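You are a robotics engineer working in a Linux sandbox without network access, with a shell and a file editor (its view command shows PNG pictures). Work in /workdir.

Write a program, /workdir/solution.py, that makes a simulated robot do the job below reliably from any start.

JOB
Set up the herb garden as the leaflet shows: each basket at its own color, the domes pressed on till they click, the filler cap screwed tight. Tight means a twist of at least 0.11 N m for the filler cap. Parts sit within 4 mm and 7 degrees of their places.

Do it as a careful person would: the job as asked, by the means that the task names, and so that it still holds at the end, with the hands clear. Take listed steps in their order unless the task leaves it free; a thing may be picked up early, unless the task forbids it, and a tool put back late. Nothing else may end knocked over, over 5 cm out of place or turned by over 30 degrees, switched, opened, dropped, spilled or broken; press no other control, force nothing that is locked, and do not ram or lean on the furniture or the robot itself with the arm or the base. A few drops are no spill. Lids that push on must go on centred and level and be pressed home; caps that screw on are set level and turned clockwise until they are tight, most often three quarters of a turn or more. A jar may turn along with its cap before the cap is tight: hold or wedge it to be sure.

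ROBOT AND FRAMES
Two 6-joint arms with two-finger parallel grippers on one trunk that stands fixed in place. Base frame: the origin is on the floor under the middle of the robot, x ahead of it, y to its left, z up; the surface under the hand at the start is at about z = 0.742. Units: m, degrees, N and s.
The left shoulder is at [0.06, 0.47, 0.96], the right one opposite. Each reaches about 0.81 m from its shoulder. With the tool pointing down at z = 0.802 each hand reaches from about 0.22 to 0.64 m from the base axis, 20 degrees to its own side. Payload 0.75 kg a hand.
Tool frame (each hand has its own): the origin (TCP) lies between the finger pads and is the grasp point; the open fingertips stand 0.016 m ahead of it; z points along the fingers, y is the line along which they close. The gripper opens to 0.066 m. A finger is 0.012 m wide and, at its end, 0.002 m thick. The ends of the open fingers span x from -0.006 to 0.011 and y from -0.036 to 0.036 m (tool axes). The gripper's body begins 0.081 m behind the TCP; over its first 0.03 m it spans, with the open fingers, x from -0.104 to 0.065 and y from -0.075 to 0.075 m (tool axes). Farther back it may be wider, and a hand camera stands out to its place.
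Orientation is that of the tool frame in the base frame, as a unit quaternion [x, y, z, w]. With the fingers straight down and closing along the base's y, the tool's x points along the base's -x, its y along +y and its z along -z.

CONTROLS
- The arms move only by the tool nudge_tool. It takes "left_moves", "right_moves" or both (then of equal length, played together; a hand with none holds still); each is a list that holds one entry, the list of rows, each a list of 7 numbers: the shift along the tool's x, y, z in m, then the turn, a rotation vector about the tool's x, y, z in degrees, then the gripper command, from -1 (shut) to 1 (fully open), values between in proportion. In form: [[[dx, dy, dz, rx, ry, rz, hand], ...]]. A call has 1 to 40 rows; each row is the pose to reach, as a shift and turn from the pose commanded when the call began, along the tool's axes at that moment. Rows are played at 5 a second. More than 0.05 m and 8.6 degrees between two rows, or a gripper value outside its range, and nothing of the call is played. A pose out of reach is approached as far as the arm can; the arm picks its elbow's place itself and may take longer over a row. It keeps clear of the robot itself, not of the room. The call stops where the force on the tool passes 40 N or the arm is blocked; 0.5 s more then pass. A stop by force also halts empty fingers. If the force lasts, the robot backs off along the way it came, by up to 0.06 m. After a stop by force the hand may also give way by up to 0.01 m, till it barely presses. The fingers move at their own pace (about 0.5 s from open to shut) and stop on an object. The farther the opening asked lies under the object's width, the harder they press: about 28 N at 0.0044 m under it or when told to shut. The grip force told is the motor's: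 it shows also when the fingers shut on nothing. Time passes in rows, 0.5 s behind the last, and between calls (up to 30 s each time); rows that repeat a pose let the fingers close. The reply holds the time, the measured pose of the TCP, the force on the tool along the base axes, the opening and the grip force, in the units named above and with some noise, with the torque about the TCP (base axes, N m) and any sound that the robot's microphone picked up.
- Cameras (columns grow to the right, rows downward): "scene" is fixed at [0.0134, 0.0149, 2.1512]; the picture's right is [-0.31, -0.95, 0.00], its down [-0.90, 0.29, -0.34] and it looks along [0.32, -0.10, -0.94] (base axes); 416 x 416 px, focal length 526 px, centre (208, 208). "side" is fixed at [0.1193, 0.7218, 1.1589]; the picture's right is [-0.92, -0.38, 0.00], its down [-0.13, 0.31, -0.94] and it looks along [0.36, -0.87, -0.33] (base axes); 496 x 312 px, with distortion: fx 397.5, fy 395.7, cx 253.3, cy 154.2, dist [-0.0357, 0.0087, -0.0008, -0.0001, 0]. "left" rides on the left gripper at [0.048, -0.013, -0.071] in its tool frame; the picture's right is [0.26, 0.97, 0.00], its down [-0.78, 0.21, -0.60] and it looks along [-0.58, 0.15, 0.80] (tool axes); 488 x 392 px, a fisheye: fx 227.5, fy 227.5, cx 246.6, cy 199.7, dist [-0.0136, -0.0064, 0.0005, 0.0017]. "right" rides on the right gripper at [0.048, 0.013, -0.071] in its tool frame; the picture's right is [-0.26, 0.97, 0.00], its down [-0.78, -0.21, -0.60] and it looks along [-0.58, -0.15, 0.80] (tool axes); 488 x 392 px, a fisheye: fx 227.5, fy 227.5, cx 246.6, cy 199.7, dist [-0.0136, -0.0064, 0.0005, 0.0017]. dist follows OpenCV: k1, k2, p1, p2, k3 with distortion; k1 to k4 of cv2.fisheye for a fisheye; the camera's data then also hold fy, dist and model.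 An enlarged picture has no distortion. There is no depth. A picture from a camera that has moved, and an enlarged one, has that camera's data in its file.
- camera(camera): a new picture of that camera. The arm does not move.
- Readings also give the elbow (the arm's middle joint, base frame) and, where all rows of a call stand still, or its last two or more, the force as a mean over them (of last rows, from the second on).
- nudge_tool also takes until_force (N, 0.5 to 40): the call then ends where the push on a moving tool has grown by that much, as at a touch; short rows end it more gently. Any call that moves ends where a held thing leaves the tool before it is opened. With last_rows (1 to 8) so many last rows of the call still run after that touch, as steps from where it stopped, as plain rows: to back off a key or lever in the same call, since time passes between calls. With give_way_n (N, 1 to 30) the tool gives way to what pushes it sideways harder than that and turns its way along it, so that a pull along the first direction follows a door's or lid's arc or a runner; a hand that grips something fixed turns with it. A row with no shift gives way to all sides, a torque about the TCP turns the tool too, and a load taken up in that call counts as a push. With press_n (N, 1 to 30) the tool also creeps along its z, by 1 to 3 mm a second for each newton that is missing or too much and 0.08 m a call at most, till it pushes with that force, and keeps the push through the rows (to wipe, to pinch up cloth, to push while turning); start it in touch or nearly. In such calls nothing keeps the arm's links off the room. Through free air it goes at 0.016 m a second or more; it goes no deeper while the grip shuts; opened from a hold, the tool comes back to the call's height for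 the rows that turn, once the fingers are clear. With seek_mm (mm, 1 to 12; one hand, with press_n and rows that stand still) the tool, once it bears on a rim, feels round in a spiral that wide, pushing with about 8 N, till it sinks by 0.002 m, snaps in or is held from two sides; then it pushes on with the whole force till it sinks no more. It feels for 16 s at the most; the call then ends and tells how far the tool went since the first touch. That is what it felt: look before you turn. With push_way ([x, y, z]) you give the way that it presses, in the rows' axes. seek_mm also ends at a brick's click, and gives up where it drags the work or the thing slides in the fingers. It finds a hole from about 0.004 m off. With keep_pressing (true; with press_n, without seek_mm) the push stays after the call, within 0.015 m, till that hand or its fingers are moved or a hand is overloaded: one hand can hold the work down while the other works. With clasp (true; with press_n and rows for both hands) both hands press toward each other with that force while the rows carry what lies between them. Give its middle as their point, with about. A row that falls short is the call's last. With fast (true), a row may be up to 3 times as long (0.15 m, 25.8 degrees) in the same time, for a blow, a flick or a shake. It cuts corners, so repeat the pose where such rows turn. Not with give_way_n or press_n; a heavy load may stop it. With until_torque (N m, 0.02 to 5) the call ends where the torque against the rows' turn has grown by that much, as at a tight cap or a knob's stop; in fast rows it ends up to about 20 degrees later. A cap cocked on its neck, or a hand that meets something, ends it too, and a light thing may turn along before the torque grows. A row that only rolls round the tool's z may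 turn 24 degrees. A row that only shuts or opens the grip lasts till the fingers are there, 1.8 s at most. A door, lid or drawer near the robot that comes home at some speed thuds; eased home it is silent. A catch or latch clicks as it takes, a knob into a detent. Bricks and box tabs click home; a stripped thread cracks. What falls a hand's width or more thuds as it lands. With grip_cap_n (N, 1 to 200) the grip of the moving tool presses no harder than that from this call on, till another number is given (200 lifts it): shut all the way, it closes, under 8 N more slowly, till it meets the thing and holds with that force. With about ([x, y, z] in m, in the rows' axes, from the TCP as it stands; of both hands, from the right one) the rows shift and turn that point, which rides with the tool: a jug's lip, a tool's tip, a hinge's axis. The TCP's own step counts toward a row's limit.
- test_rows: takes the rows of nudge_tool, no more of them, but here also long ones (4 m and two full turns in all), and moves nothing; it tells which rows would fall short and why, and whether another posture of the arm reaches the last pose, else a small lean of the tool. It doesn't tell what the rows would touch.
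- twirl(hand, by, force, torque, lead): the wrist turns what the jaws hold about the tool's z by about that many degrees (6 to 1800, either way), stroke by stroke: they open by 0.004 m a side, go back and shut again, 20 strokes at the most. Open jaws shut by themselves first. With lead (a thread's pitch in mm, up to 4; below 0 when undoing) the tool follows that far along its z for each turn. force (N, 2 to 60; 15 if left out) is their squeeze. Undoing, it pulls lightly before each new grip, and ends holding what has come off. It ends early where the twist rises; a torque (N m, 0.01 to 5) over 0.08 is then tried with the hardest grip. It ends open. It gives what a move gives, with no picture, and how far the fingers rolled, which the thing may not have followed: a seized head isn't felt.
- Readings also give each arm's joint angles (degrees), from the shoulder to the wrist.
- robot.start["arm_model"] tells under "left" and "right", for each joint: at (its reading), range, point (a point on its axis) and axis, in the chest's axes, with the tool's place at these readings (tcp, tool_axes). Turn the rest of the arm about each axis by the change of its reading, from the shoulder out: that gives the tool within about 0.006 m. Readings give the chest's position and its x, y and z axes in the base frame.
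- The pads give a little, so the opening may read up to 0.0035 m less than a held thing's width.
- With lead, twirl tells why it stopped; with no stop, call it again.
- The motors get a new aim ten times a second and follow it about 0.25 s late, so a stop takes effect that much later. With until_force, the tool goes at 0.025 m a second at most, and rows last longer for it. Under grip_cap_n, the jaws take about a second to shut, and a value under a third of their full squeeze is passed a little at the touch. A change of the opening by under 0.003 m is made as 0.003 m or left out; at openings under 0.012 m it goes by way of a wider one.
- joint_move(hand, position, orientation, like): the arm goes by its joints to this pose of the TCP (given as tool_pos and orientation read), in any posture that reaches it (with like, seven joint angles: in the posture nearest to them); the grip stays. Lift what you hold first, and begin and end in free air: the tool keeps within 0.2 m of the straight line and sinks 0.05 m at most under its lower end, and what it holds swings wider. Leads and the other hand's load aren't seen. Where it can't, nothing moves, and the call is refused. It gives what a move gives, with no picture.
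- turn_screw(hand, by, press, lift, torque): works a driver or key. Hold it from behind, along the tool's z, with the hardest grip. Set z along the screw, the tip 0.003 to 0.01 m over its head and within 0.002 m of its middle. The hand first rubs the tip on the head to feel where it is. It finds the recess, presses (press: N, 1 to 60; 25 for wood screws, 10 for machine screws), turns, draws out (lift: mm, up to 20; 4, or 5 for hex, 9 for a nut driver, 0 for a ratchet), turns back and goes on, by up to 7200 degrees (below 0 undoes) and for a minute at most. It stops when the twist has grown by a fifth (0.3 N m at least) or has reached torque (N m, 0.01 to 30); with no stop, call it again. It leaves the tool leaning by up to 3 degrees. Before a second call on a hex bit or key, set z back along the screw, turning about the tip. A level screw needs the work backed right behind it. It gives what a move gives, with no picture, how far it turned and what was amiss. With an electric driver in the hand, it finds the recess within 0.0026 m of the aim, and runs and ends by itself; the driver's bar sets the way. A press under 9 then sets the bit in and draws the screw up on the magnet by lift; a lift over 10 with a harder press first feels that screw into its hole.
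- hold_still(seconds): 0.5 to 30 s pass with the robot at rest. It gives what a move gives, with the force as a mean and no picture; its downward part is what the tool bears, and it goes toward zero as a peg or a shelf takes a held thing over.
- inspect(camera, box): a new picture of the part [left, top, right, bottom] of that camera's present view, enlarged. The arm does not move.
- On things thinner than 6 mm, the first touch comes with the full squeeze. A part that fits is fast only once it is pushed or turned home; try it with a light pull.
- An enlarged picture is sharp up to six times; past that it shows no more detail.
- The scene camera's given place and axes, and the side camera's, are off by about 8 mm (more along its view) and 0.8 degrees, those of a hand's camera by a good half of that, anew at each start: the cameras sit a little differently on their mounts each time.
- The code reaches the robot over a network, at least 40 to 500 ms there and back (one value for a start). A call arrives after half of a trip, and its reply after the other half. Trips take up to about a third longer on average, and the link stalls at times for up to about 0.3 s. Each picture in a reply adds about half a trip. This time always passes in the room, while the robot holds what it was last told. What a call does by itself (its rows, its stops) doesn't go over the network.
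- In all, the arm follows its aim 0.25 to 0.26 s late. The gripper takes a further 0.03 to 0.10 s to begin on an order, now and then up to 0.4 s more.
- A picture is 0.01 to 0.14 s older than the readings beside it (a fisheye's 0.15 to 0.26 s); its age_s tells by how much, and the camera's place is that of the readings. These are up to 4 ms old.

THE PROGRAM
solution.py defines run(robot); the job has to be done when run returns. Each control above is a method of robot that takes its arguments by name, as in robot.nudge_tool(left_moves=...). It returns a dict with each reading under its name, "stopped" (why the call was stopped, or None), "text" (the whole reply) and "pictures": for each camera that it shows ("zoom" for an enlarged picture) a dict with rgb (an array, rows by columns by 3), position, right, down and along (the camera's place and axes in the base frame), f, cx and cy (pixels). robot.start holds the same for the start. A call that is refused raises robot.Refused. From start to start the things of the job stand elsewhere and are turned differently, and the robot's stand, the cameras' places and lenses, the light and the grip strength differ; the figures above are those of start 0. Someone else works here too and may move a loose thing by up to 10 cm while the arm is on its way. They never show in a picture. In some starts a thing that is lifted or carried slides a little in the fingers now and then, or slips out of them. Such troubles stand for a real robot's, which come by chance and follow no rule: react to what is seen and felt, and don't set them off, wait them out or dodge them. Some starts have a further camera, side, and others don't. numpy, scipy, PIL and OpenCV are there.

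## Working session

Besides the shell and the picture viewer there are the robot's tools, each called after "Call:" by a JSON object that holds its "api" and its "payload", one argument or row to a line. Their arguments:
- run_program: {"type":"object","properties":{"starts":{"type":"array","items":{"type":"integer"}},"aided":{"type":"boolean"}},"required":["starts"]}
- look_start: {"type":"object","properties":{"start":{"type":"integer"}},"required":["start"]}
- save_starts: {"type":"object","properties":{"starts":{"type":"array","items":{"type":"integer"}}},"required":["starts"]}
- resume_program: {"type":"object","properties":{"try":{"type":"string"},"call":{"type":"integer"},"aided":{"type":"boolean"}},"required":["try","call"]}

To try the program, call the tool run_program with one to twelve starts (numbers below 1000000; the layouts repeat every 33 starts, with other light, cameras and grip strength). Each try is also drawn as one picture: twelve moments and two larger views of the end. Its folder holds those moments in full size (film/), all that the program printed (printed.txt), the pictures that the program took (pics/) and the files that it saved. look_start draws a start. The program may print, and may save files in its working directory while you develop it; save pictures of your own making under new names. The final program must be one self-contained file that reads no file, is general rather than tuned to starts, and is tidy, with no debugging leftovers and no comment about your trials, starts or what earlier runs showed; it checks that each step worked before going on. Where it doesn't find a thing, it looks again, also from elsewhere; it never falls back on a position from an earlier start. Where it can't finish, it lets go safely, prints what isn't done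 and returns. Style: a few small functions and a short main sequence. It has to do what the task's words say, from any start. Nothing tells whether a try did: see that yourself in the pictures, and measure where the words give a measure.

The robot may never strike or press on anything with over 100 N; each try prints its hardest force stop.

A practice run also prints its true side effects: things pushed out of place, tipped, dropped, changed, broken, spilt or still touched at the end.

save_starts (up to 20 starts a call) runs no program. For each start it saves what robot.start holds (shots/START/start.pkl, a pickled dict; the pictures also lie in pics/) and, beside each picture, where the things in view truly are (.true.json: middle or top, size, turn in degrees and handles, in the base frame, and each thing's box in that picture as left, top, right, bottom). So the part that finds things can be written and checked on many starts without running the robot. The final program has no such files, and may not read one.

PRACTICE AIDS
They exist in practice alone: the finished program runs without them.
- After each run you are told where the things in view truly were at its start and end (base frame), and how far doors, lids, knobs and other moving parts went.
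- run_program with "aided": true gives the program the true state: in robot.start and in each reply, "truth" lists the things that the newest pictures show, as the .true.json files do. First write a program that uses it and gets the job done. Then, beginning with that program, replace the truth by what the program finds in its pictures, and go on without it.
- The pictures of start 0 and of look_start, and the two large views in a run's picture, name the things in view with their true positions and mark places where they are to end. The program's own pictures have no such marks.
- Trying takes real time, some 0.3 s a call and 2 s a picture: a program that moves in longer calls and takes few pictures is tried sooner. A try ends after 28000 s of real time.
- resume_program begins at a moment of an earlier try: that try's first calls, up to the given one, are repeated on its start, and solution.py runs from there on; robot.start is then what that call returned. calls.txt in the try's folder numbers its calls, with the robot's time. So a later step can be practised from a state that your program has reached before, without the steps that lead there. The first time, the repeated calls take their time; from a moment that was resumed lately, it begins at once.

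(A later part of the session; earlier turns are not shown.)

View /workdir/v/a.png

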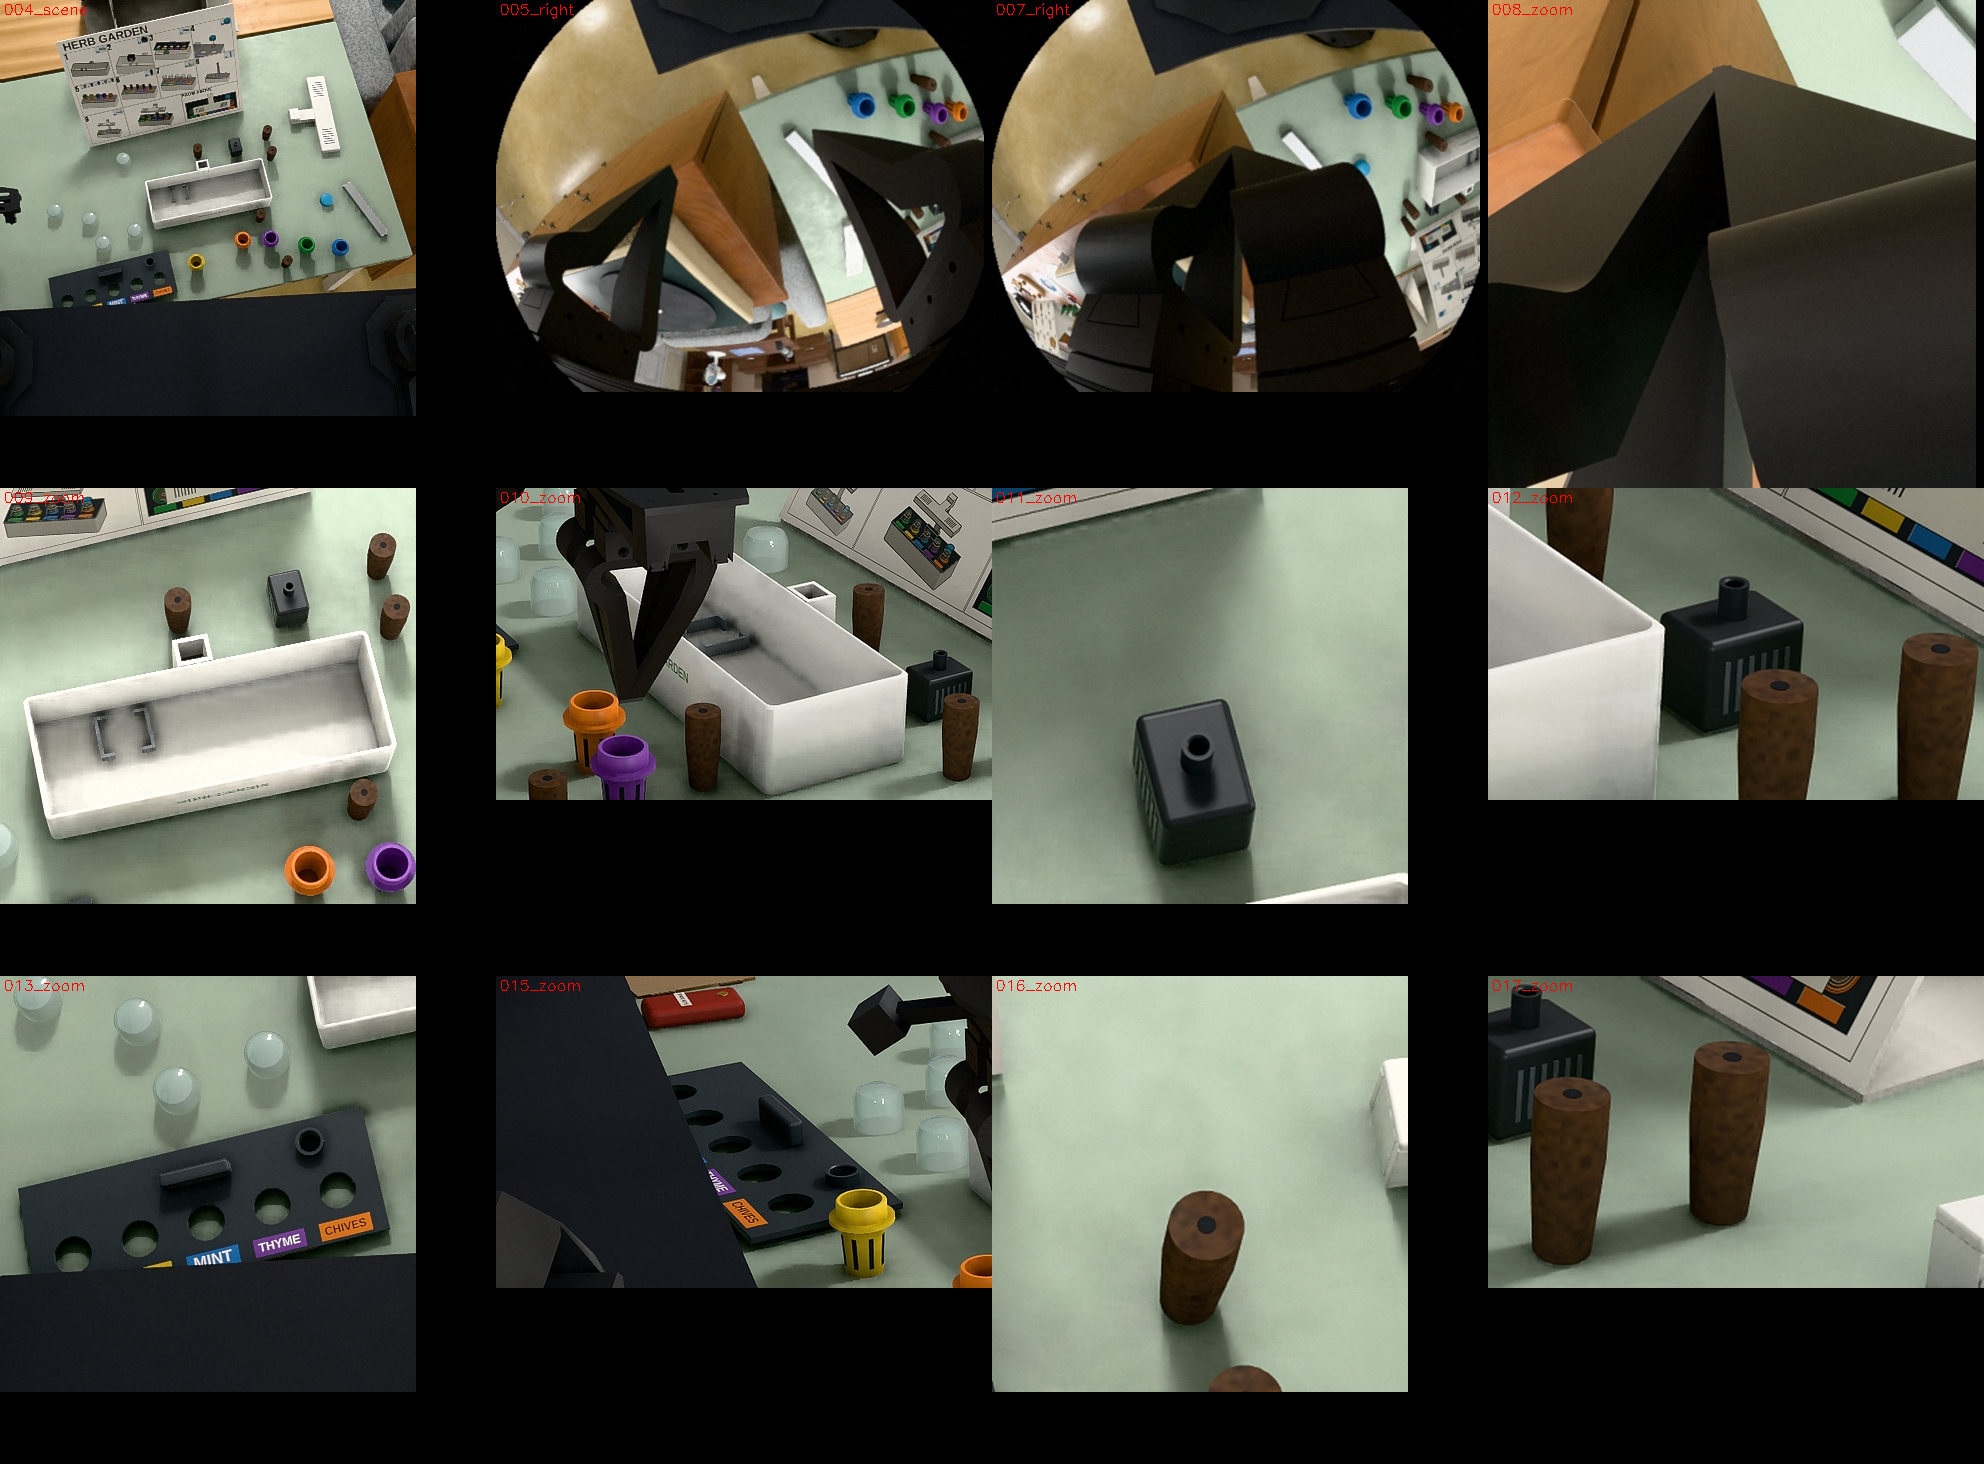

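View /workdir/v/b.png

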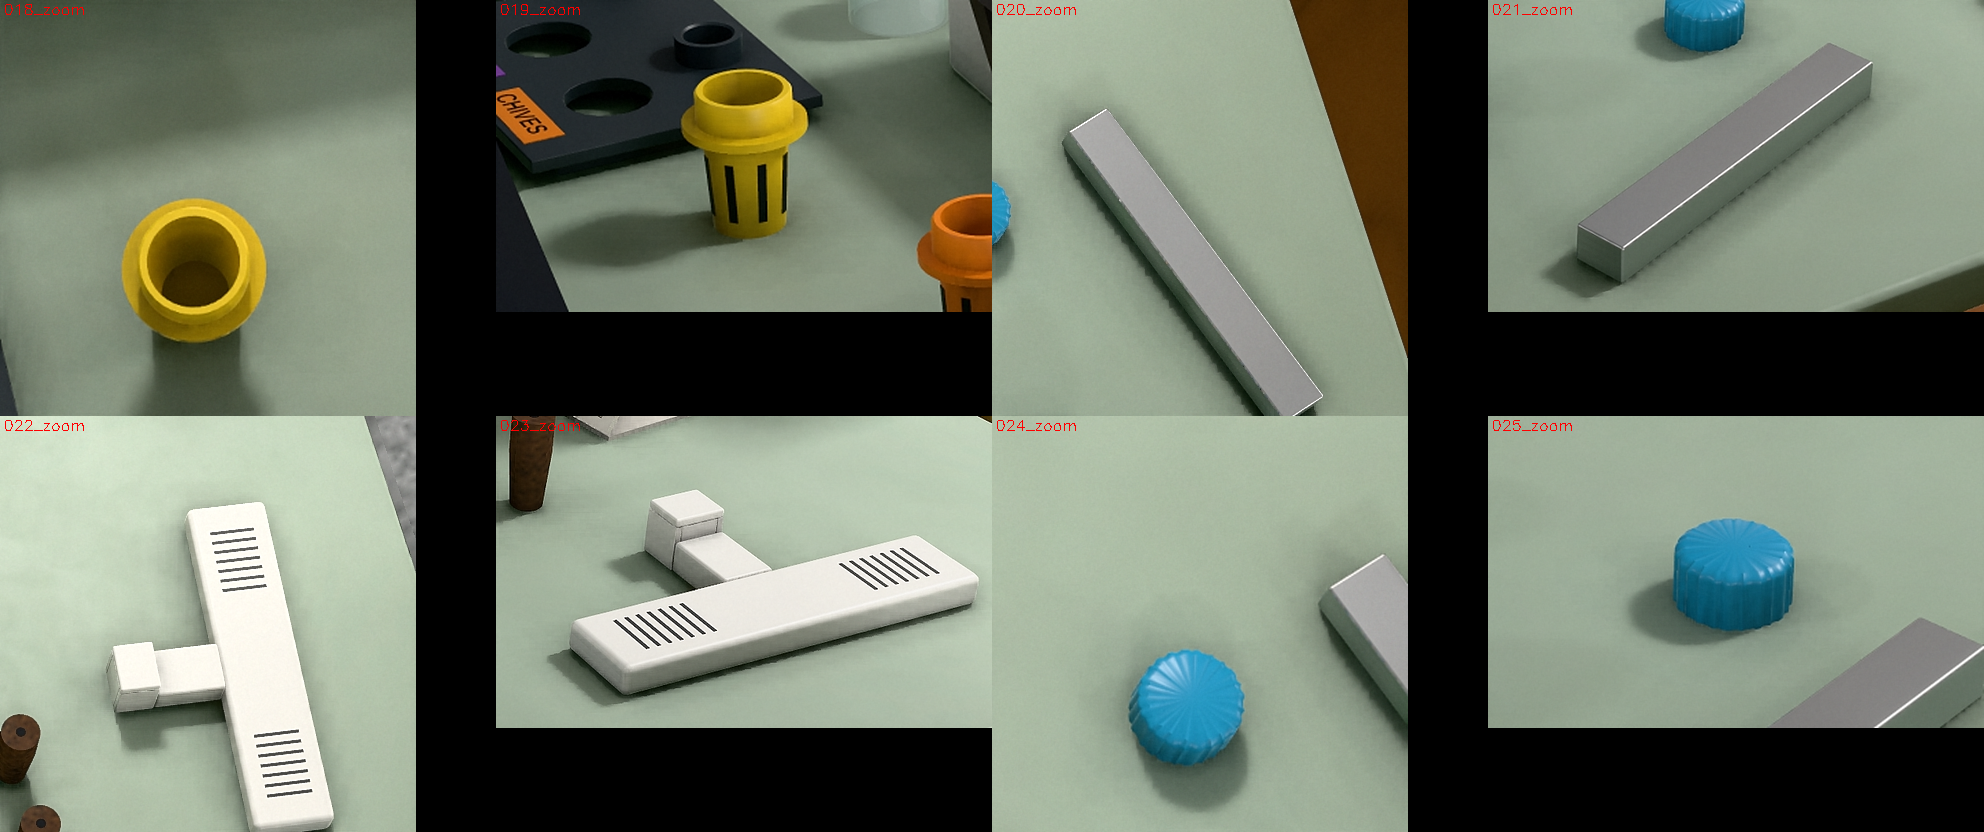

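```bash
cd /workdir && cat > boxfit.py <<'E'
import json, pickle, numpy as np, itertools
from scipy.spatial.transform import Rotation as Rot
from scipy.optimize import least_squares
np.set_printoptions(precision=2,suppress=True,linewidth=200)
def projc(p,C):
    x,y,z=C[...,0],C[...,1],C[...,2]
    if p.get('model')=='fisheye':
        r=np.hypot(x,y)+1e-12; th=np.arctan2(r,z); k=p['dist']
        d=th*(1+k[0]*th**2+k[1]*th**4+k[2]*th**6+k[3]*th**8)/r
        return np.stack([p['cx']+p['f']*x*d,p['cy']+p['fy']*y*d],-1)
    a,b=x/z,y/z
    if p.get('model')=='radial':
        k1,k2,p1,p2,k3=p['dist']; r2=a*a+b*b; g=1+k1*r2+k2*r2**2
        a,b=a*g+2*p1*a*b+p2*(r2+2*a*a),b*g+p1*(r2+2*b*b)+2*p2*a*b
    return np.stack([p['cx']+p['f']*a,p['cy']+p.get('fy',p['f'])*b],-1)
S=np.array(list(itertools.product([-.5,.5],repeat=3)))
def camfit(p,things,verbose=False):
    R0=np.stack([p['right'],p['down'],p['along']],1); t0=np.array(p['position'])
    T=[t for t in things if 'box' in t and t['tilt']<2]
    P=np.array([Rot.from_euler('z',t['yaw'],degrees=True).apply(S*t['size'])+t['centre'] for t in T]); B=np.array([t['box'] for t in T],float)
    def res(x):
        R=Rot.from_rotvec(x[3:6]).as_matrix()@R0
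        uv=projc(p,(P-t0-x[:3])@R)
        return (np.hstack([uv.min(1),uv.max(1)])-B).ravel()
    r=least_squares(res,np.zeros(6),loss='soft_l1',f_scale=0.5)
    if verbose:
        for t,e in zip(T,r.fun.reshape(-1,4)): print(t['name'],e)
    return r.x,np.median(abs(r.fun)),len(T)
if __name__=='__main__':
  for i in range(8):
    s=pickle.load(open(f'shots/{i}/start.pkl','rb'))
    for c in ('scene','left','right'):
        x,e,n=camfit(s['pictures'][c],json.load(open(f'shots/{i}/pics/000_{c}.true.json'))['things'],i==0 and c=='right')
        p=s['pictures'][c]
        ex=''
        if c!='scene':
            R=Rot.from_quat(s[c+'_orientation']).as_matrix(); ex=(R.T@(p['position']-s[c+'_tool_pos'])*1000,R.T@p['along'],p['f'],p['cx'],p['cy'],p['rgb'].shape)
        print(i,c,x[:3]*1000,np.degrees(x[3:]),'%.2f'%e,n,*ex)
E
python3 boxfit.py
```

```text
0 scene [163.56 -90.26 108.43] [4.22 6.7  0.69] 1.38 14
0 left [-50.97 -18.43  -7.88] [ -1.43 -13.43   1.24] 3.36 12 [ 49.25 -13.06 -70.73] [-0.58  0.15  0.8 ] 227.5 246.6 199.7 (392, 488, 3)
herb garden tank [ 0.11  8.4  -1.06  4.17]
garden pump [-0.68  0.18  1.71  3.05]
herb garden deck [ 17.84  23.56  -4.49 -16.22]
green pod basket [-1.61 -1.52  5.66  1.78]
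peat sponge [-2.59 -3.81  2.1   2.69]
yellow pod basket [-1.09 -0.36 -0.15 -0.5 ]
peat sponge [-1.65 -2.27 -0.06  1.37]
blue pod basket [-2.98 -3.6   6.95  3.21]
peat sponge [-1.52 -4.36  4.36  2.04]
purple pod basket [ 0.12 -0.06  0.2   1.21]
peat sponge [ 3.86 -1.6   3.81 -1.96]
orange pod basket [-0.6  -1.01  0.44 -0.03]
peat sponge [-1.09 -4.28  4.15  0.03]
grow lamp [-10.08  -0.95   2.26   3.35]
filler cap [-1.82 -3.54  4.47  2.66]
0 right [-4.6   9.84 -1.03] [-1.51 -0.55  3.3 ] 2.00 15 [ 47.44  10.82 -71.92] [-0.58 -0.16  0.8 ] 227.5 246.6 199.7 (392, 488, 3)
1 scene [-88.59 -11.74  43.62] [ 1.21 -5.3  -0.46] 1.86 15
1 left [-22.44  -5.39   9.46] [ 0.91 -1.68  2.79] 1.52 13 [ 45.43 -11.68 -65.02] [-0.58  0.15  0.8 ] 227.5 246.6 199.7 (392, 488, 3)
1 right [-1.21 15.39 -6.39] [-0.46  1.77 -2.37] 3.49 14 [ 47.38  10.78 -71.89] [-0.58 -0.15  0.8 ] 227.5 246.6 199.7 (392, 488, 3)
2 scene [ 223.51 -108.14  121.74] [4.1  8.6  0.83] 1.72 15
2 left [ -7.69  16.17 -20.44] [ 1.92 -2.74  2.22] 3.62 10 [ 49.05 -13.31 -70.4 ] [-0.58  0.15  0.8 ] 227.5 246.6 199.7 (392, 488, 3)
2 right [ 5.87 16.69  8.5 ] [-1.5   0.2  -2.87] 3.29 15 [ 47.37  10.68 -71.68] [-0.58 -0.15  0.8 ] 227.5 246.6 199.7 (392, 488, 3)
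3 scene [-76.61 -67.    91.41] [ 5.22 -4.23 -0.32] 1.57 15
3 left [ 7.27 10.07 -7.73] [ 2.22 -1.    2.17] 1.16 14 [ 49.06 -13.2  -70.5 ] [-0.58  0.15  0.8 ] 227.5 246.6 199.7 (392, 488, 3)
3 right [-8.02 17.52 -5.73] [ 0.9  -1.62  3.36] 2.89 15 [ 47.62  10.62 -71.97] [-0.58 -0.15  0.8 ] 227.5 246.6 199.7 (392, 488, 3)
4 scene [ 78.89 -77.78  62.49] [4.37 4.82 1.09] 1.94 15
4 left [-5.92 -0.15  5.5 ] [ 0.76 -0.7   1.09] 2.06 13 [ 49.09 -12.84 -70.77] [-0.58  0.15  0.8 ] 227.5 246.6 199.7 (392, 488, 3)
4 right [-13.31  28.     4.98] [-1.45 -0.92  0.67] 2.49 14 [ 47.79  10.72 -71.73] [-0.58 -0.15  0.8 ] 227.5 246.6 199.7 (392, 488, 3)
5 scene [-255.11   14.36   53.33] [ -0.22 -13.18   0.63] 1.94 15
5 left [-10.42  -0.32   7.38] [0.16 0.13 0.64] 2.05 15 [ 49.01 -13.19 -70.64] [-0.58  0.16  0.8 ] 227.5 246.6 199.7 (392, 488, 3)
5 right [5.83 6.4  1.44] [ 0.26 -2.01 -1.1 ] 3.09 13 [ 47.43  10.77 -71.98] [-0.58 -0.15  0.8 ] 227.5 246.6 199.7 (392, 488, 3)
6 scene [-104.62  -37.41   49.58] [ 3.44 -6.48  0.62] 2.25 15
6 left [-5.79 -7.81  8.22] [ 2.6  -2.74 -0.3 ] 2.06 12 [ 49.37 -12.97 -70.62] [-0.58  0.15  0.8 ] 227.5 246.6 199.7 (392, 488, 3)
6 right [10.12 13.64  3.7 ] [ 1.27  2.91 -0.14] 2.74 14 [ 47.3   10.67 -71.74] [-0.58 -0.15  0.8 ] 227.5 246.6 199.7 (392, 488, 3)
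7 scene [ 137.79 -169.91  137.81] [6.   6.78 1.31] 1.63 14
7 left [-10.87  -2.75 -11.7 ] [ 0.15 -4.84 -0.06] 4.13 12 [ 49.21 -12.85 -70.47] [-0.58  0.15  0.8 ] 227.5 246.6 199.7 (392, 488, 3)
7 right [ 3.43 -9.2   7.98] [ 1.15  3.98 -0.47] 2.78 14 [ 47.66  10.92 -72.06] [-0.58 -0.15  0.8 ] 227.5 246.6 199.7 (392, 488, 3)
```

```bash
mkdir -p /workdir/src && cd /workdir && cat > src/dev.py <<'E'


import pickle as _pickle, time as _time
class Recorder:
    """dev only: logs every call and reply"""
    def __init__(self, robot):
        self._r = robot; self.start = robot.start; self.Refused = robot.Refused
        self._f = open('log.pkl', 'wb'); self.n = 0
        _pickle.dump(('start', {}, robot.start), self._f)
        self.last = robot.start
    def note(self, kind, **kw):
        _pickle.dump(('note:' + kind, kw, None), self._f); self._f.flush()
    def __getattr__(self, name):
        def call(**kw):
            self.n += 1
            r = getattr(self._r, name)(**kw)
            self.last = r
            _pickle.dump((name, kw, r), self._f); self._f.flush()
            return r
        return call
E
cat > logs.py <<'E'
import pickle, glob
def load(run):
    d=glob.glob(f'/workdir/runs/{int(run):03d}_*')[0]
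    out=[]
    with open(d+'/log.pkl','rb') as f:
        while True:
            try: out.append(pickle.load(f))
            except Exception: break
    return out
E
cat > exp1.py <<'E'
import numpy as np
from scipy.spatial.transform import Rotation as Rot
def run(robot):
    robot=Recorder(robot)
    def show(tag,r,h='right'):
        print(tag,r['t'],r['stopped'],r[h+'_tool_pos'],r[h+'_orientation'],r[h+'_joint angles'],r[h+'_wrist_force'],r[h+'_torque'])
    r=robot.joint_move(hand='left',position=[0.35,0.45,1.0],orientation=[0,1,0,0]); show('jm',r,'left')
    rng=np.random.default_rng(0)
    for P,tilt in (([0.45,-0.2,0.9],0),([0.5,0.0,0.92],35),([0.3,-0.35,0.9],0)):
        az=np.degrees(np.arctan2(P[1]+0.47,P[0]-0.06))
        R=Rot.from_euler('z',az,degrees=True)*Rot.from_euler('y',180-tilt,degrees=True)
        r=robot.joint_move(hand='right',position=P,orientation=list(R.as_quat())); show('jm',r); print(r['text'][-300:])
        show('hold',robot.hold_still(seconds=1)); show('hold',robot.hold_still(seconds=3)); show('hold',robot.hold_still(seconds=5))
        for ax in range(3):
            for d in [1]*4+[2,2]+[-1]*4+[-2]*4+[4]:
                row=[0]*6+[1]; row[ax]=d*0.001
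                show(f'{ax} {d}',robot.nudge_tool(right_moves=[[row]]))
        for ax in range(3,6):
            for d in [1,1,1,-1,-1,-1,-1,1]:
                row=[0]*6+[1]; row[ax]=d
                show(f'{ax} {d}',robot.nudge_tool(right_moves=[[row]]))
E
cat exp1.py src/dev.py > solution.py
```

```text
(no output)
```

Call:
{"api": "run_program", "payload": {
  "starts": [2]
}}

```text
start 2: the program ran to its end; ended at 256 s after 220 calls; force stops 0; side effects: none; picture: runs/005_start2/film.png
truly, at the start (base frame, m): herb garden tank middle [0.463, -0.036, 0.767], turned -81.0 degrees; garden pump middle [0.581, -0.116, 0.757], turned -170.0 degrees; herb garden deck middle [0.237, 0.206, 0.75], turned -79.0 degrees; green pod basket middle [0.305, -0.27, 0.759], turned -107.0 degrees; peat sponge middle [0.612, -0.2, 0.762], turned 62.0 degrees; yellow pod basket middle [0.276, 0.001, 0.759], turned 143.0 degrees; peat sponge middle [0.386, -0.164, 0.762], turned 28.0 degrees; blue pod basket middle [0.295, -0.352, 0.759], turned -169.0 degrees; peat sponge middle [0.569, -0.017, 0.762], turned -36.0 degrees; purple pod basket middle [0.326, -0.183, 0.759], turned -112.0 degrees; peat sponge middle [0.552, -0.207, 0.762], turned 4.0 degrees; orange pod basket middle [0.326, -0.115, 0.759], turned -86.0 degrees; peat sponge middle [0.267, -0.219, 0.762], turned 16.0 degrees; lamp post middle [0.397, -0.435, 0.742], turned -61.0 degrees; grow lamp middle [0.667, -0.324, 0.75], turned 5.0 degrees; filler cap middle [0.428, -0.34, 0.743], turned 113.0 degrees
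truly, at the end (base frame, m): herb garden tank middle [0.463, -0.036, 0.767], turned -81.0 degrees; garden pump middle [0.581, -0.116, 0.757], turned -170.0 degrees; herb garden deck middle [0.237, 0.206, 0.75], turned -79.0 degrees; green pod basket middle [0.305, -0.27, 0.759], turned -107.0 degrees; peat sponge middle [0.612, -0.2, 0.762], turned 62.0 degrees; yellow pod basket middle [0.276, 0.001, 0.759], turned 143.0 degrees; peat sponge middle [0.386, -0.164, 0.762], turned 28.0 degrees; blue pod basket middle [0.295, -0.352, 0.759], turned -169.0 degrees; peat sponge middle [0.569, -0.017, 0.762], turned -36.0 degrees; purple pod basket middle [0.326, -0.183, 0.759], turned -112.0 degrees; peat sponge middle [0.552, -0.207, 0.762], turned 4.0 degrees; orange pod basket middle [0.326, -0.115, 0.759], turned -86.0 degrees; peat sponge middle [0.267, -0.219, 0.762], turned 16.0 degrees; lamp post middle [0.397, -0.435, 0.742], turned -61.0 degrees; grow lamp middle [0.667, -0.324, 0.75], turned 5.0 degrees; filler cap middle [0.428, -0.34, 0.743], turned 113.0 degrees
.4, 0.0, 131.9, 0.2, 56.5, -0.3] [-0.3, -1.0, 0.0] [0.06, 0.01, -0.03]
4 1 240.5 None [0.2961, -0.3522, 0.8956] [-0.229, 0.973, -0.002, -0.014] [26.5, -7.1, 0.0, 131.5, 0.1, 57.2, -0.1] [-4.7, -2.3, -1.1] [0.08, -0.21, 0.02]
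4 1 241.6 None [0.2958, -0.3523, 0.8956] [-0.229, 0.973, -0.004, -0.021] [26.5, -6.6, 0.0, 131.1, 0.1, 58.0, -0.1] [-3.8, -3.2, -1.3] [0.04, -0.24, 0.03]
4 1 242.6 None [0.2954, -0.3523, 0.8955] [-0.23, 0.973, -0.007, -0.032] [26.5, -5.8, 0.0, 130.3, 0.1, 59.3, -0.2] [-5.8, -1.9, -2.4] [0.11, -0.19, -0.04]
4 -1 243.7 None [0.2966, -0.3519, 0.8953] [-0.229, 0.973, -0.008, -0.029] [26.6, -5.8, 0.0, 130.3, -0.1, 59.0, 0.1] [-1.4, 0.3, -0.5] [-0.03, 0.18, -0.01]
4 -1 244.7 None [0.2987, -0.3507, 0.8956] [-0.23, 0.973, -0.005, -0.019] [26.6, -6.2, 0.0, 130.5, -0.1, 58.0, 0.0] [4.8, 2.8, -0.3] [-0.17, 0.2, -0.02]
4 -1 245.7 None [0.2988, -0.3507, 0.8951] [-0.23, 0.973, -0.004, -0.011] [26.6, -6.7, 0.0, 131.2, -0.1, 56.8, 0.0] [5.5, 2.6, 0.1] [-0.06, 0.21, -0.03]
4 -1 246.8 None [0.2986, -0.3507, 0.8952] [-0.229, 0.973, -0.001, -0.001] [26.6, -7.5, 0.0, 132.0, -0.1, 55.7, 0.0] [5.5, 3.4, -0.7] [-0.14, 0.17, 0.05]
4 1 247.8 None [0.2961, -0.352, 0.8956] [-0.23, 0.973, -0.002, -0.009] [26.6, -7.5, 0.0, 132.0, 0.0, 56.5, -0.1] [-3.5, -1.1, -1.8] [0.13, -0.17, 0.0]
5 1 248.8 None [0.296, -0.352, 0.8956] [-0.222, 0.975, -0.003, -0.008] [26.6, -7.5, 0.0, 132.0, 0.0, 56.6, 1.0] [-1.4, -2.1, -0.7] [0.06, 0.0, 0.01]
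5 1 249.9 None [0.296, -0.352, 0.8956] [-0.214, 0.977, -0.003, -0.008] [26.6, -7.5, 0.0, 132.0, 0.0, 56.6, 1.9] [0.3, 0.1, -1.3] [0.04, 0.01, 0.0]
5 1 251.0 None [0.296, -0.352, 0.8956] [-0.206, 0.978, -0.003, -0.008] [26.6, -7.5, 0.0, 132.0, 0.0, 56.6, 2.8] [-1.2, 0.0, -1.7] [0.02, -0.01, 0.0]
5 -1 252.0 None [0.296, -0.352, 0.8956] [-0.21, 0.978, -0.003, -0.008] [26.6, -7.5, 0.0, 132.0, 0.0, 56.6, 2.4] [-0.1, -0.4, -0.6] [-0.11, 0.19, 0.0]
5 -1 253.0 None [0.296, -0.352, 0.8956] [-0.217, 0.976, -0.003, -0.008] [26.6, -7.5, 0.0, 132.0, 0.0, 56.6, 1.4] [-0.6, 0.1, -0.4] [-0.08, 0.22, -0.02]
5 -1 254.0 None [0.296, -0.352, 0.8956] [-0.229, 0.973, -0.002, -0.009] [26.6, -7.5, 0.0, 132.0, 0.0, 56.6, 0.0] [-0.5, -0.5, -0.5] [-0.08, 0.23, -0.04]
5 -1 255.1 None [0.296, -0.352, 0.8956] [-0.236, 0.972, -0.002, -0.009] [26.6, -7.5, 0.0, 132.0, 0.0, 56.6, -0.8] [0.6, 0.9, 0.8] [-0.07, 0.19, -0.07]
5 1 256.1 None [0.296, -0.352, 0.8956] [-0.233, 0.973, -0.002, -0.009] [26.6, -7.5, 0.0, 132.0, 0.0, 56.6, -0.3] [-0.2, -0.2, -1.0] [-0.09, 0.17, -0.03]
```

```bash
cd /workdir && head -60 runs/005*/printed.txt | cut -c1-200
```

```text
jm 1.9 None [0.3503, 0.4485, 0.9947] [0.0, 1.0, 0.0, -0.01] [4.1, -10.6, 0.0, 114.3, 0.1, 77.4, 4.0] [6.1, -0.6, 1.9] [0.01, 0.24, 0.01]
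jm 3.6 None [0.4486, -0.2004, 0.8974] [-0.296, 0.955, -0.002, -0.005] [34.8, 27.8, 0.0, 81.8, -0.1, 71.0, 0.4] [1.5, 0.9, 3.5] [-0.07, 0.24, -0.05]
: [1.5, 0.9, 3.5]
right_torque: [-0.07, 0.24, -0.05]
right_grip_width: 0.0659
right_grasp_force: 0.0
right_joint angles: [34.8, 27.8, 0.0, 81.8, -0.1, 71.0, 0.4]
right_elbow: [0.2179, -0.36, 1.1978]
chest position: [0.0001, 0.0, 0.9598]
chest axes: [[1.0, 0.0, 0.0], [0.0, 1.0, 0.0], [0.0, 0.0, 1.0]]
hold 5.4 None [0.4486, -0.2004, 0.897] [-0.298, 0.954, -0.002, -0.005] [34.8, 27.8, 0.0, 81.9, -0.1, 70.9, 0.0] [2.1, 1.3, 2.4] [-0.17, 0.17, 0.05]
hold 9.2 None [0.4486, -0.2004, 0.8969] [-0.298, 0.954, -0.002, -0.005] [34.8, 27.8, 0.0, 81.9, -0.1, 70.9, 0.0] [1.5, 0.8, 2.2] [-0.15, 0.15, -0.01]
hold 15.1 None [0.4485, -0.2004, 0.8969] [-0.298, 0.954, -0.002, -0.005] [34.8, 27.8, 0.0, 81.9, -0.1, 70.9, 0.0] [1.6, 1.3, 2.7] [-0.16, 0.18, 0.02]
0 1 16.1 None [0.4483, -0.2009, 0.8957] [-0.299, 0.954, -0.002, -0.005] [34.8, 27.8, 0.0, 82.1, -0.1, 70.7, 0.0] [1.7, 1.0, 2.8] [-0.13, 0.16, 0.03]
0 1 17.1 None [0.4474, -0.2014, 0.8943] [-0.299, 0.954, -0.003, -0.007] [34.8, 27.8, 0.0, 82.4, -0.1, 70.6, 0.0] [2.2, 2.9, 2.6] [-0.18, 0.13, 0.01]
0 1 18.1 None [0.4462, -0.202, 0.8928] [-0.299, 0.954, -0.004, -0.008] [34.8, 27.8, 0.0, 82.7, -0.1, 70.5, 0.0] [5.1, 3.1, 1.4] [-0.17, 0.16, -0.03]
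0 1 19.1 None [0.4449, -0.203, 0.8912] [-0.299, 0.954, -0.004, -0.01] [34.8, 27.8, 0.0, 83.1, -0.1, 70.4, 0.0] [5.5, 3.3, 1.6] [-0.23, 0.17, 0.0]
0 2 20.1 None [0.4435, -0.2043, 0.8888] [-0.299, 0.954, -0.005, -0.012] [34.8, 27.8, 0.0, 83.6, -0.1, 70.2, 0.0] [6.0, 4.3, 1.2] [-0.2, 0.19, -0.03]
0 2 21.2 None [0.4413, -0.2056, 0.8859] [-0.299, 0.954, -0.006, -0.016] [34.8, 27.8, 0.0, 84.2, -0.1, 69.9, 0.0] [7.6, 5.1, -0.7] [-0.2, 0.17, 0.01]
0 -1 22.2 None [0.4413, -0.2056, 0.8859] [-0.299, 0.954, -0.006, -0.016] [34.8, 27.8, 0.0, 84.2, -0.1, 69.9, 0.0] [8.0, 5.5, -0.5] [-0.19, 0.19, 0.0]
0 -1 23.2 None [0.4413, -0.2056, 0.8859] [-0.299, 0.954, -0.006, -0.016] [34.8, 27.8, 0.0, 84.2, -0.1, 69.9, 0.0] [2.1, 1.6, -1.6] [-0.06, -0.01, -0.03]
0 -1 24.3 None [0.4413, -0.2056, 0.8859] [-0.299, 0.954, -0.006, -0.016] [34.8, 27.8, 0.0, 84.2, -0.1, 69.9, -0.1] [-1.0, -0.8, -1.8] [-0.06, -0.08, 0.01]
0 -1 25.3 None [0.4414, -0.2055, 0.886] [-0.299, 0.954, -0.006, -0.016] [34.8, 27.8, 0.0, 84.2, -0.1, 69.9, -0.1] [-3.5, -2.1, -3.0] [0.05, -0.15, 0.05]
0 -2 26.3 None [0.4441, -0.2036, 0.8896] [-0.299, 0.954, -0.004, -0.011] [34.8, 27.8, 0.0, 83.4, -0.1, 70.2, -0.1] [-4.8, -3.6, -1.6] [0.1, -0.2, -0.04]
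0 -2 27.4 None [0.4455, -0.2027, 0.8916] [-0.299, 0.954, -0.004, -0.009] [34.8, 27.8, 0.0, 82.9, -0.1, 70.4, -0.1] [-6.9, -4.9, -1.5] [0.08, -0.22, 0.01]
0 -2 28.4 None [0.4477, -0.2011, 0.8933] [-0.299, 0.954, -0.003, -0.007] [34.8, 28.0, 0.0, 82.3, -0.1, 70.6, -0.1] [-7.4, -4.6, 0.2] [0.09, -0.19, 0.05]
0 -2 29.4 None [0.4491, -0.2001, 0.8929] [-0.299, 0.954, -0.003, -0.007] [34.8, 28.4, 0.0, 81.7, -0.1, 70.9, -0.1] [-8.1, -5.3, -0.9] [0.1, -0.22, 0.02]
0 4 30.5 None [0.4483, -0.2008, 0.8916] [-0.299, 0.954, -0.004, -0.009] [34.8, 28.4, 0.0, 81.9, -0.1, 70.8, -0.1] [4.9, 2.4, 1.6] [-0.17, 0.14, 0.01]
1 1 31.5 None [0.4476, -0.2014, 0.8903] [-0.299, 0.954, -0.004, -0.01] [34.8, 28.4, 0.0, 82.2, -0.1, 70.7, -0.1] [4.1, 3.5, 0.1] [-0.17, 0.14, 0.01]
1 1 32.5 None [0.4476, -0.2014, 0.8903] [-0.299, 0.954, -0.004, -0.01] [34.8, 28.4, 0.0, 82.2, -0.1, 70.7, 0.0] [3.5, 1.1, -0.3] [-0.07, 0.02, 0.01]
1 1 33.6 None [0.4471, -0.2008, 0.8902] [-0.299, 0.954, -0.004, -0.01] [34.9, 28.4, 0.0, 82.2, -0.1, 70.7, 0.1] [0.9, 1.4, -0.3] [-0.03, -0.05, 0.07]
1 1 34.6 None [0.4467, -0.2, 0.8902] [-0.299, 0.954, -0.004, -0.01] [35.0, 28.4, 0.0, 82.2, -0.1, 70.7, 0.1] [1.6, 1.5, -0.6] [-0.11, 0.07, 0.05]
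1 2 35.6 None [0.4454, -0.1981, 0.8903] [-0.3, 0.954, -0.004, -0.01] [35.3, 28.4, 0.0, 82.2, -0.1, 70.7, 0.4] [1.8, 0.3, -1.1] [-0.05, -0.04, -0.01]
1 2 36.7 None [0.4439, -0.196, 0.8904] [-0.3, 0.954, -0.004, -0.01] [35.6, 28.4, 0.0, 82.2, -0.1, 70.7, 0.7] [1.3, 1.4, -0.4] [-0.05, -0.03, 0.0]
1 -1 37.7 None [0.4439, -0.196, 0.8904] [-0.3, 0.954, -0.004, -0.01] [35.6, 28.4, 0.0, 82.2, -0.1, 70.7, 0.7] [2.7, 1.8, 0.3] [-0.05, -0.01, 0.03]
1 -1 38.7 None [0.4439, -0.196, 0.8904] [-0.3, 0.954, -0.004, -0.01] [35.6, 28.4, 0.0, 82.2, -0.1, 70.7, 0.7] [2.1, 1.1, 0.1] [-0.03, 0.01, 0.02]
1 -1 39.8 None [0.4439, -0.196, 0.8904] [-0.3, 0.954, -0.004, -0.01] [35.6, 28.4, 0.0, 82.2, -0.1, 70.7, 0.7] [2.2, 1.9, -0.6] [-0.03, -0.02, 0.01]
1 -1 40.8 None [0.4447, -0.1972, 0.8902] [-0.3, 0.954, -0.004, -0.01] [35.4, 28.4, 0.0, 82.2, -0.1, 70.7, 0.5] [2.2, 1.6, 0.3] [-0.12, 0.1, 0.0]
1 -2 41.8 None [0.446, -0.1992, 0.8902] [-0.3, 0.954, -0.004, -0.01] [35.1, 28.4, 0.0, 82.2, -0.1, 70.7, 0.2] [5.0, 3.1, 1.4] [-0.15, 0.17, -0.01]
1 -2 42.8 None [0.4476, -0.2008, 0.8902] [-0.3, 0.954, -0.004, -0.01] [34.8, 28.4, 0.0, 82.2, -0.1, 70.7, -0.1] [4.1, 3.5, 0.5] [-0.18, 0.14, 0.0]
1 -2 43.9 None [0.4482, -0.2021, 0.8904] [-0.299, 0.954, -0.004, -0.01] [34.7, 28.4, 0.0, 82.2, -0.1, 70.7, -0.2] [4.4, 2.7, 0.8] [-0.18, 0.14, -0.01]
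1 -2 44.9 None [0.4496, -0.2042, 0.8901] [-0.299, 0.954, -0.004, -0.01] [34.4, 28.4, 0.0, 82.2, -0.1, 70.7, -0.5] [4.4, 3.3, 1.0] [-0.14, 0.16, 0.01]
1 4 45.9 None [0.4488, -0.2029, 0.8904] [-0.299, 0.954, -0.004, -0.01] [34.6, 28.4, 0.0, 82.2, -0.1, 70.7, -0.3] [4.7, 2.9, 1.7] [-0.17, 0.15, 0.04]
2 1 47.0 None [0.4491, -0.2026, 0.8904] [-0.299, 0.954, -0.004, -0.009] [34.6, 28.4, 0.0, 82.2, -0.1, 70.6, -0.2] [4.0, 3.3, 1.3] [-0.17, 0.16, 0.03]
2 1 48.0 None [0.4492, -0.2022, 0.8902] [-0.299, 0.954, -0.004, -0.008] [34.6, 28.4, 0.0, 82.2, -0.1, 70.5, -0.2] [3.5, 2.5, 1.3] [-0.16, 0.19, 0.04]
2 1 49.0 None [0.4492, -0.2022, 0.8902] [-0.299, 0.954, -0.004, -0.008] [34.6, 28.4, 0.0, 82.2, -0.1, 70.5, -0.2] [3.9, 1.3, 1.2] [-0.19, 0.18, 0.03]
2 1 50.1 None [0.4495, -0.202, 0.8902] [-0.299, 0.954, -0.003, -0.007] [34.6, 28.4, 0.0, 82.2, -0.1, 70.4, -0.2] [3.2, 1.7, 2.6] [-0.2, 0.14, 0.06]
2 2 51.2 None [0.4496, -0.2021, 0.8892] [-0.299, 0.954, -0.003, -0.006] [34.6, 28.4, 0.0, 82.4, -0.1, 70.0, -0.2] [2.2, 2.3, 2.0] [-0.19, 0.19, 0.02]
2 2 52.2 None [0.4493, -0.2024, 0.8877] [-0.299, 0.954, -0.002, -0.005] [34.6, 28.4, 0.0, 82.7, -0.1, 69.6, -0.2] [3.1, 2.4, 2.7] [-0.17, 0.2, 0.0]
2 -1 53.2 None [0.4493, -0.2024, 0.8877] [-0.299, 0.954, -0.002, -0.005] [34.6, 28.4, 0.0, 82.7, -0.1, 69.6, -0.2] [-0.8, -0.7, 0.4] [-0.06, 0.05, 0.02]
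2 -1 54.3 None [0.4493, -0.2024, 0.8877] [-0.299, 0.954, -0.002, -0.005] [34.6, 28.4, 0.0, 82.7, -0.1, 69.6, -0.2] [-2.0, -1.5, 0.6] [0.02, -0.12, 0.04]
2 -1 55.3 None [0.4492, -0.2024, 0.8877] [-0.299, 0.954, -0.002, -0.005] [34.6, 28.4, 0.0, 82.7, -0.1, 69.6, -0.2] [-2.5, -1.6, -0.3] [0.09, -0.22, 0.03]
2 -1 56.4 None [0.449, -0.2026, 0.8877] [-0.299, 0.954, -0.003, -0.006] [34.6, 28.4, 0.0, 82.7, -0.1, 69.7, -0.2] [0.1, 0.0, -0.9] [0.12, -0.17, 0.02]
2 -2 57.4 None [0.4482, -0.2034, 0.8877] [-0.299, 0.954, -0.004, -0.01] [34.6, 28.4, 0.0, 82.7, -0.1, 70.1, -0.2] [-2.8, -2.9, -2.3] [0.11, -0.21, 0.01]
2 -2 58.5 None [0.4474, -0.2037, 0.8876] [-0.299, 0.954, -0.004, -0.011] [34.6, 28.4, 0.0, 82.7, -0.1, 70.3, -0.2] [-0.6, -1.3, -1.3] [0.05, -0.19, 0.01]
2 -2 59.5 None [0.4469, -0.2041, 0.8881] [-0.299, 0.954, -0.005, -0.014] [34.6, 28.4, 0.0, 82.6, -0.1, 70.7, -0.2] [-3.6, -1.7, -3.0] [0.12, -0.2, 0.02]
2 -2 60.5 None [0.446, -0.2047, 0.888] [-0.299, 0.954, -0.006, -0.016] [34.6, 28.4, 0.0, 82.6, -0.1, 71.0, -0.2] [-2.0, -1.6, -2.4] [0.09, -0.21, 0.02]
2 4 61.5 None [0.4466, -0.204, 0.8888] [-0.299, 0.954, -0.005, -0.014] [34.6, 28.4, 0.0, 82.5, -0.1, 70.9, -0.2] [-1.3, -0.9, 0.1] [-0.13, 0.13, 0.01]
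3 1 62.5 None [0.4469, -0.203, 0.8891] [-0.298, 0.954, -0.011, -0.01] [35.0, 28.4, 0.0, 82.5, -0.9, 70.7, 0.4] [2.0, 1.4, 0.7] [-0.07, 0.21, -0.03]
3 1 63.6 None [0.4468, -0.2027, 0.8892] [-0.298, 0.954, -0.02, -0.008] [35.5, 28.4, 0.0, 82.5, -2.0, 70.7, 1.4] [-1.8, -1.9, -1.0] [0.06, 0.03, -0.03]
```

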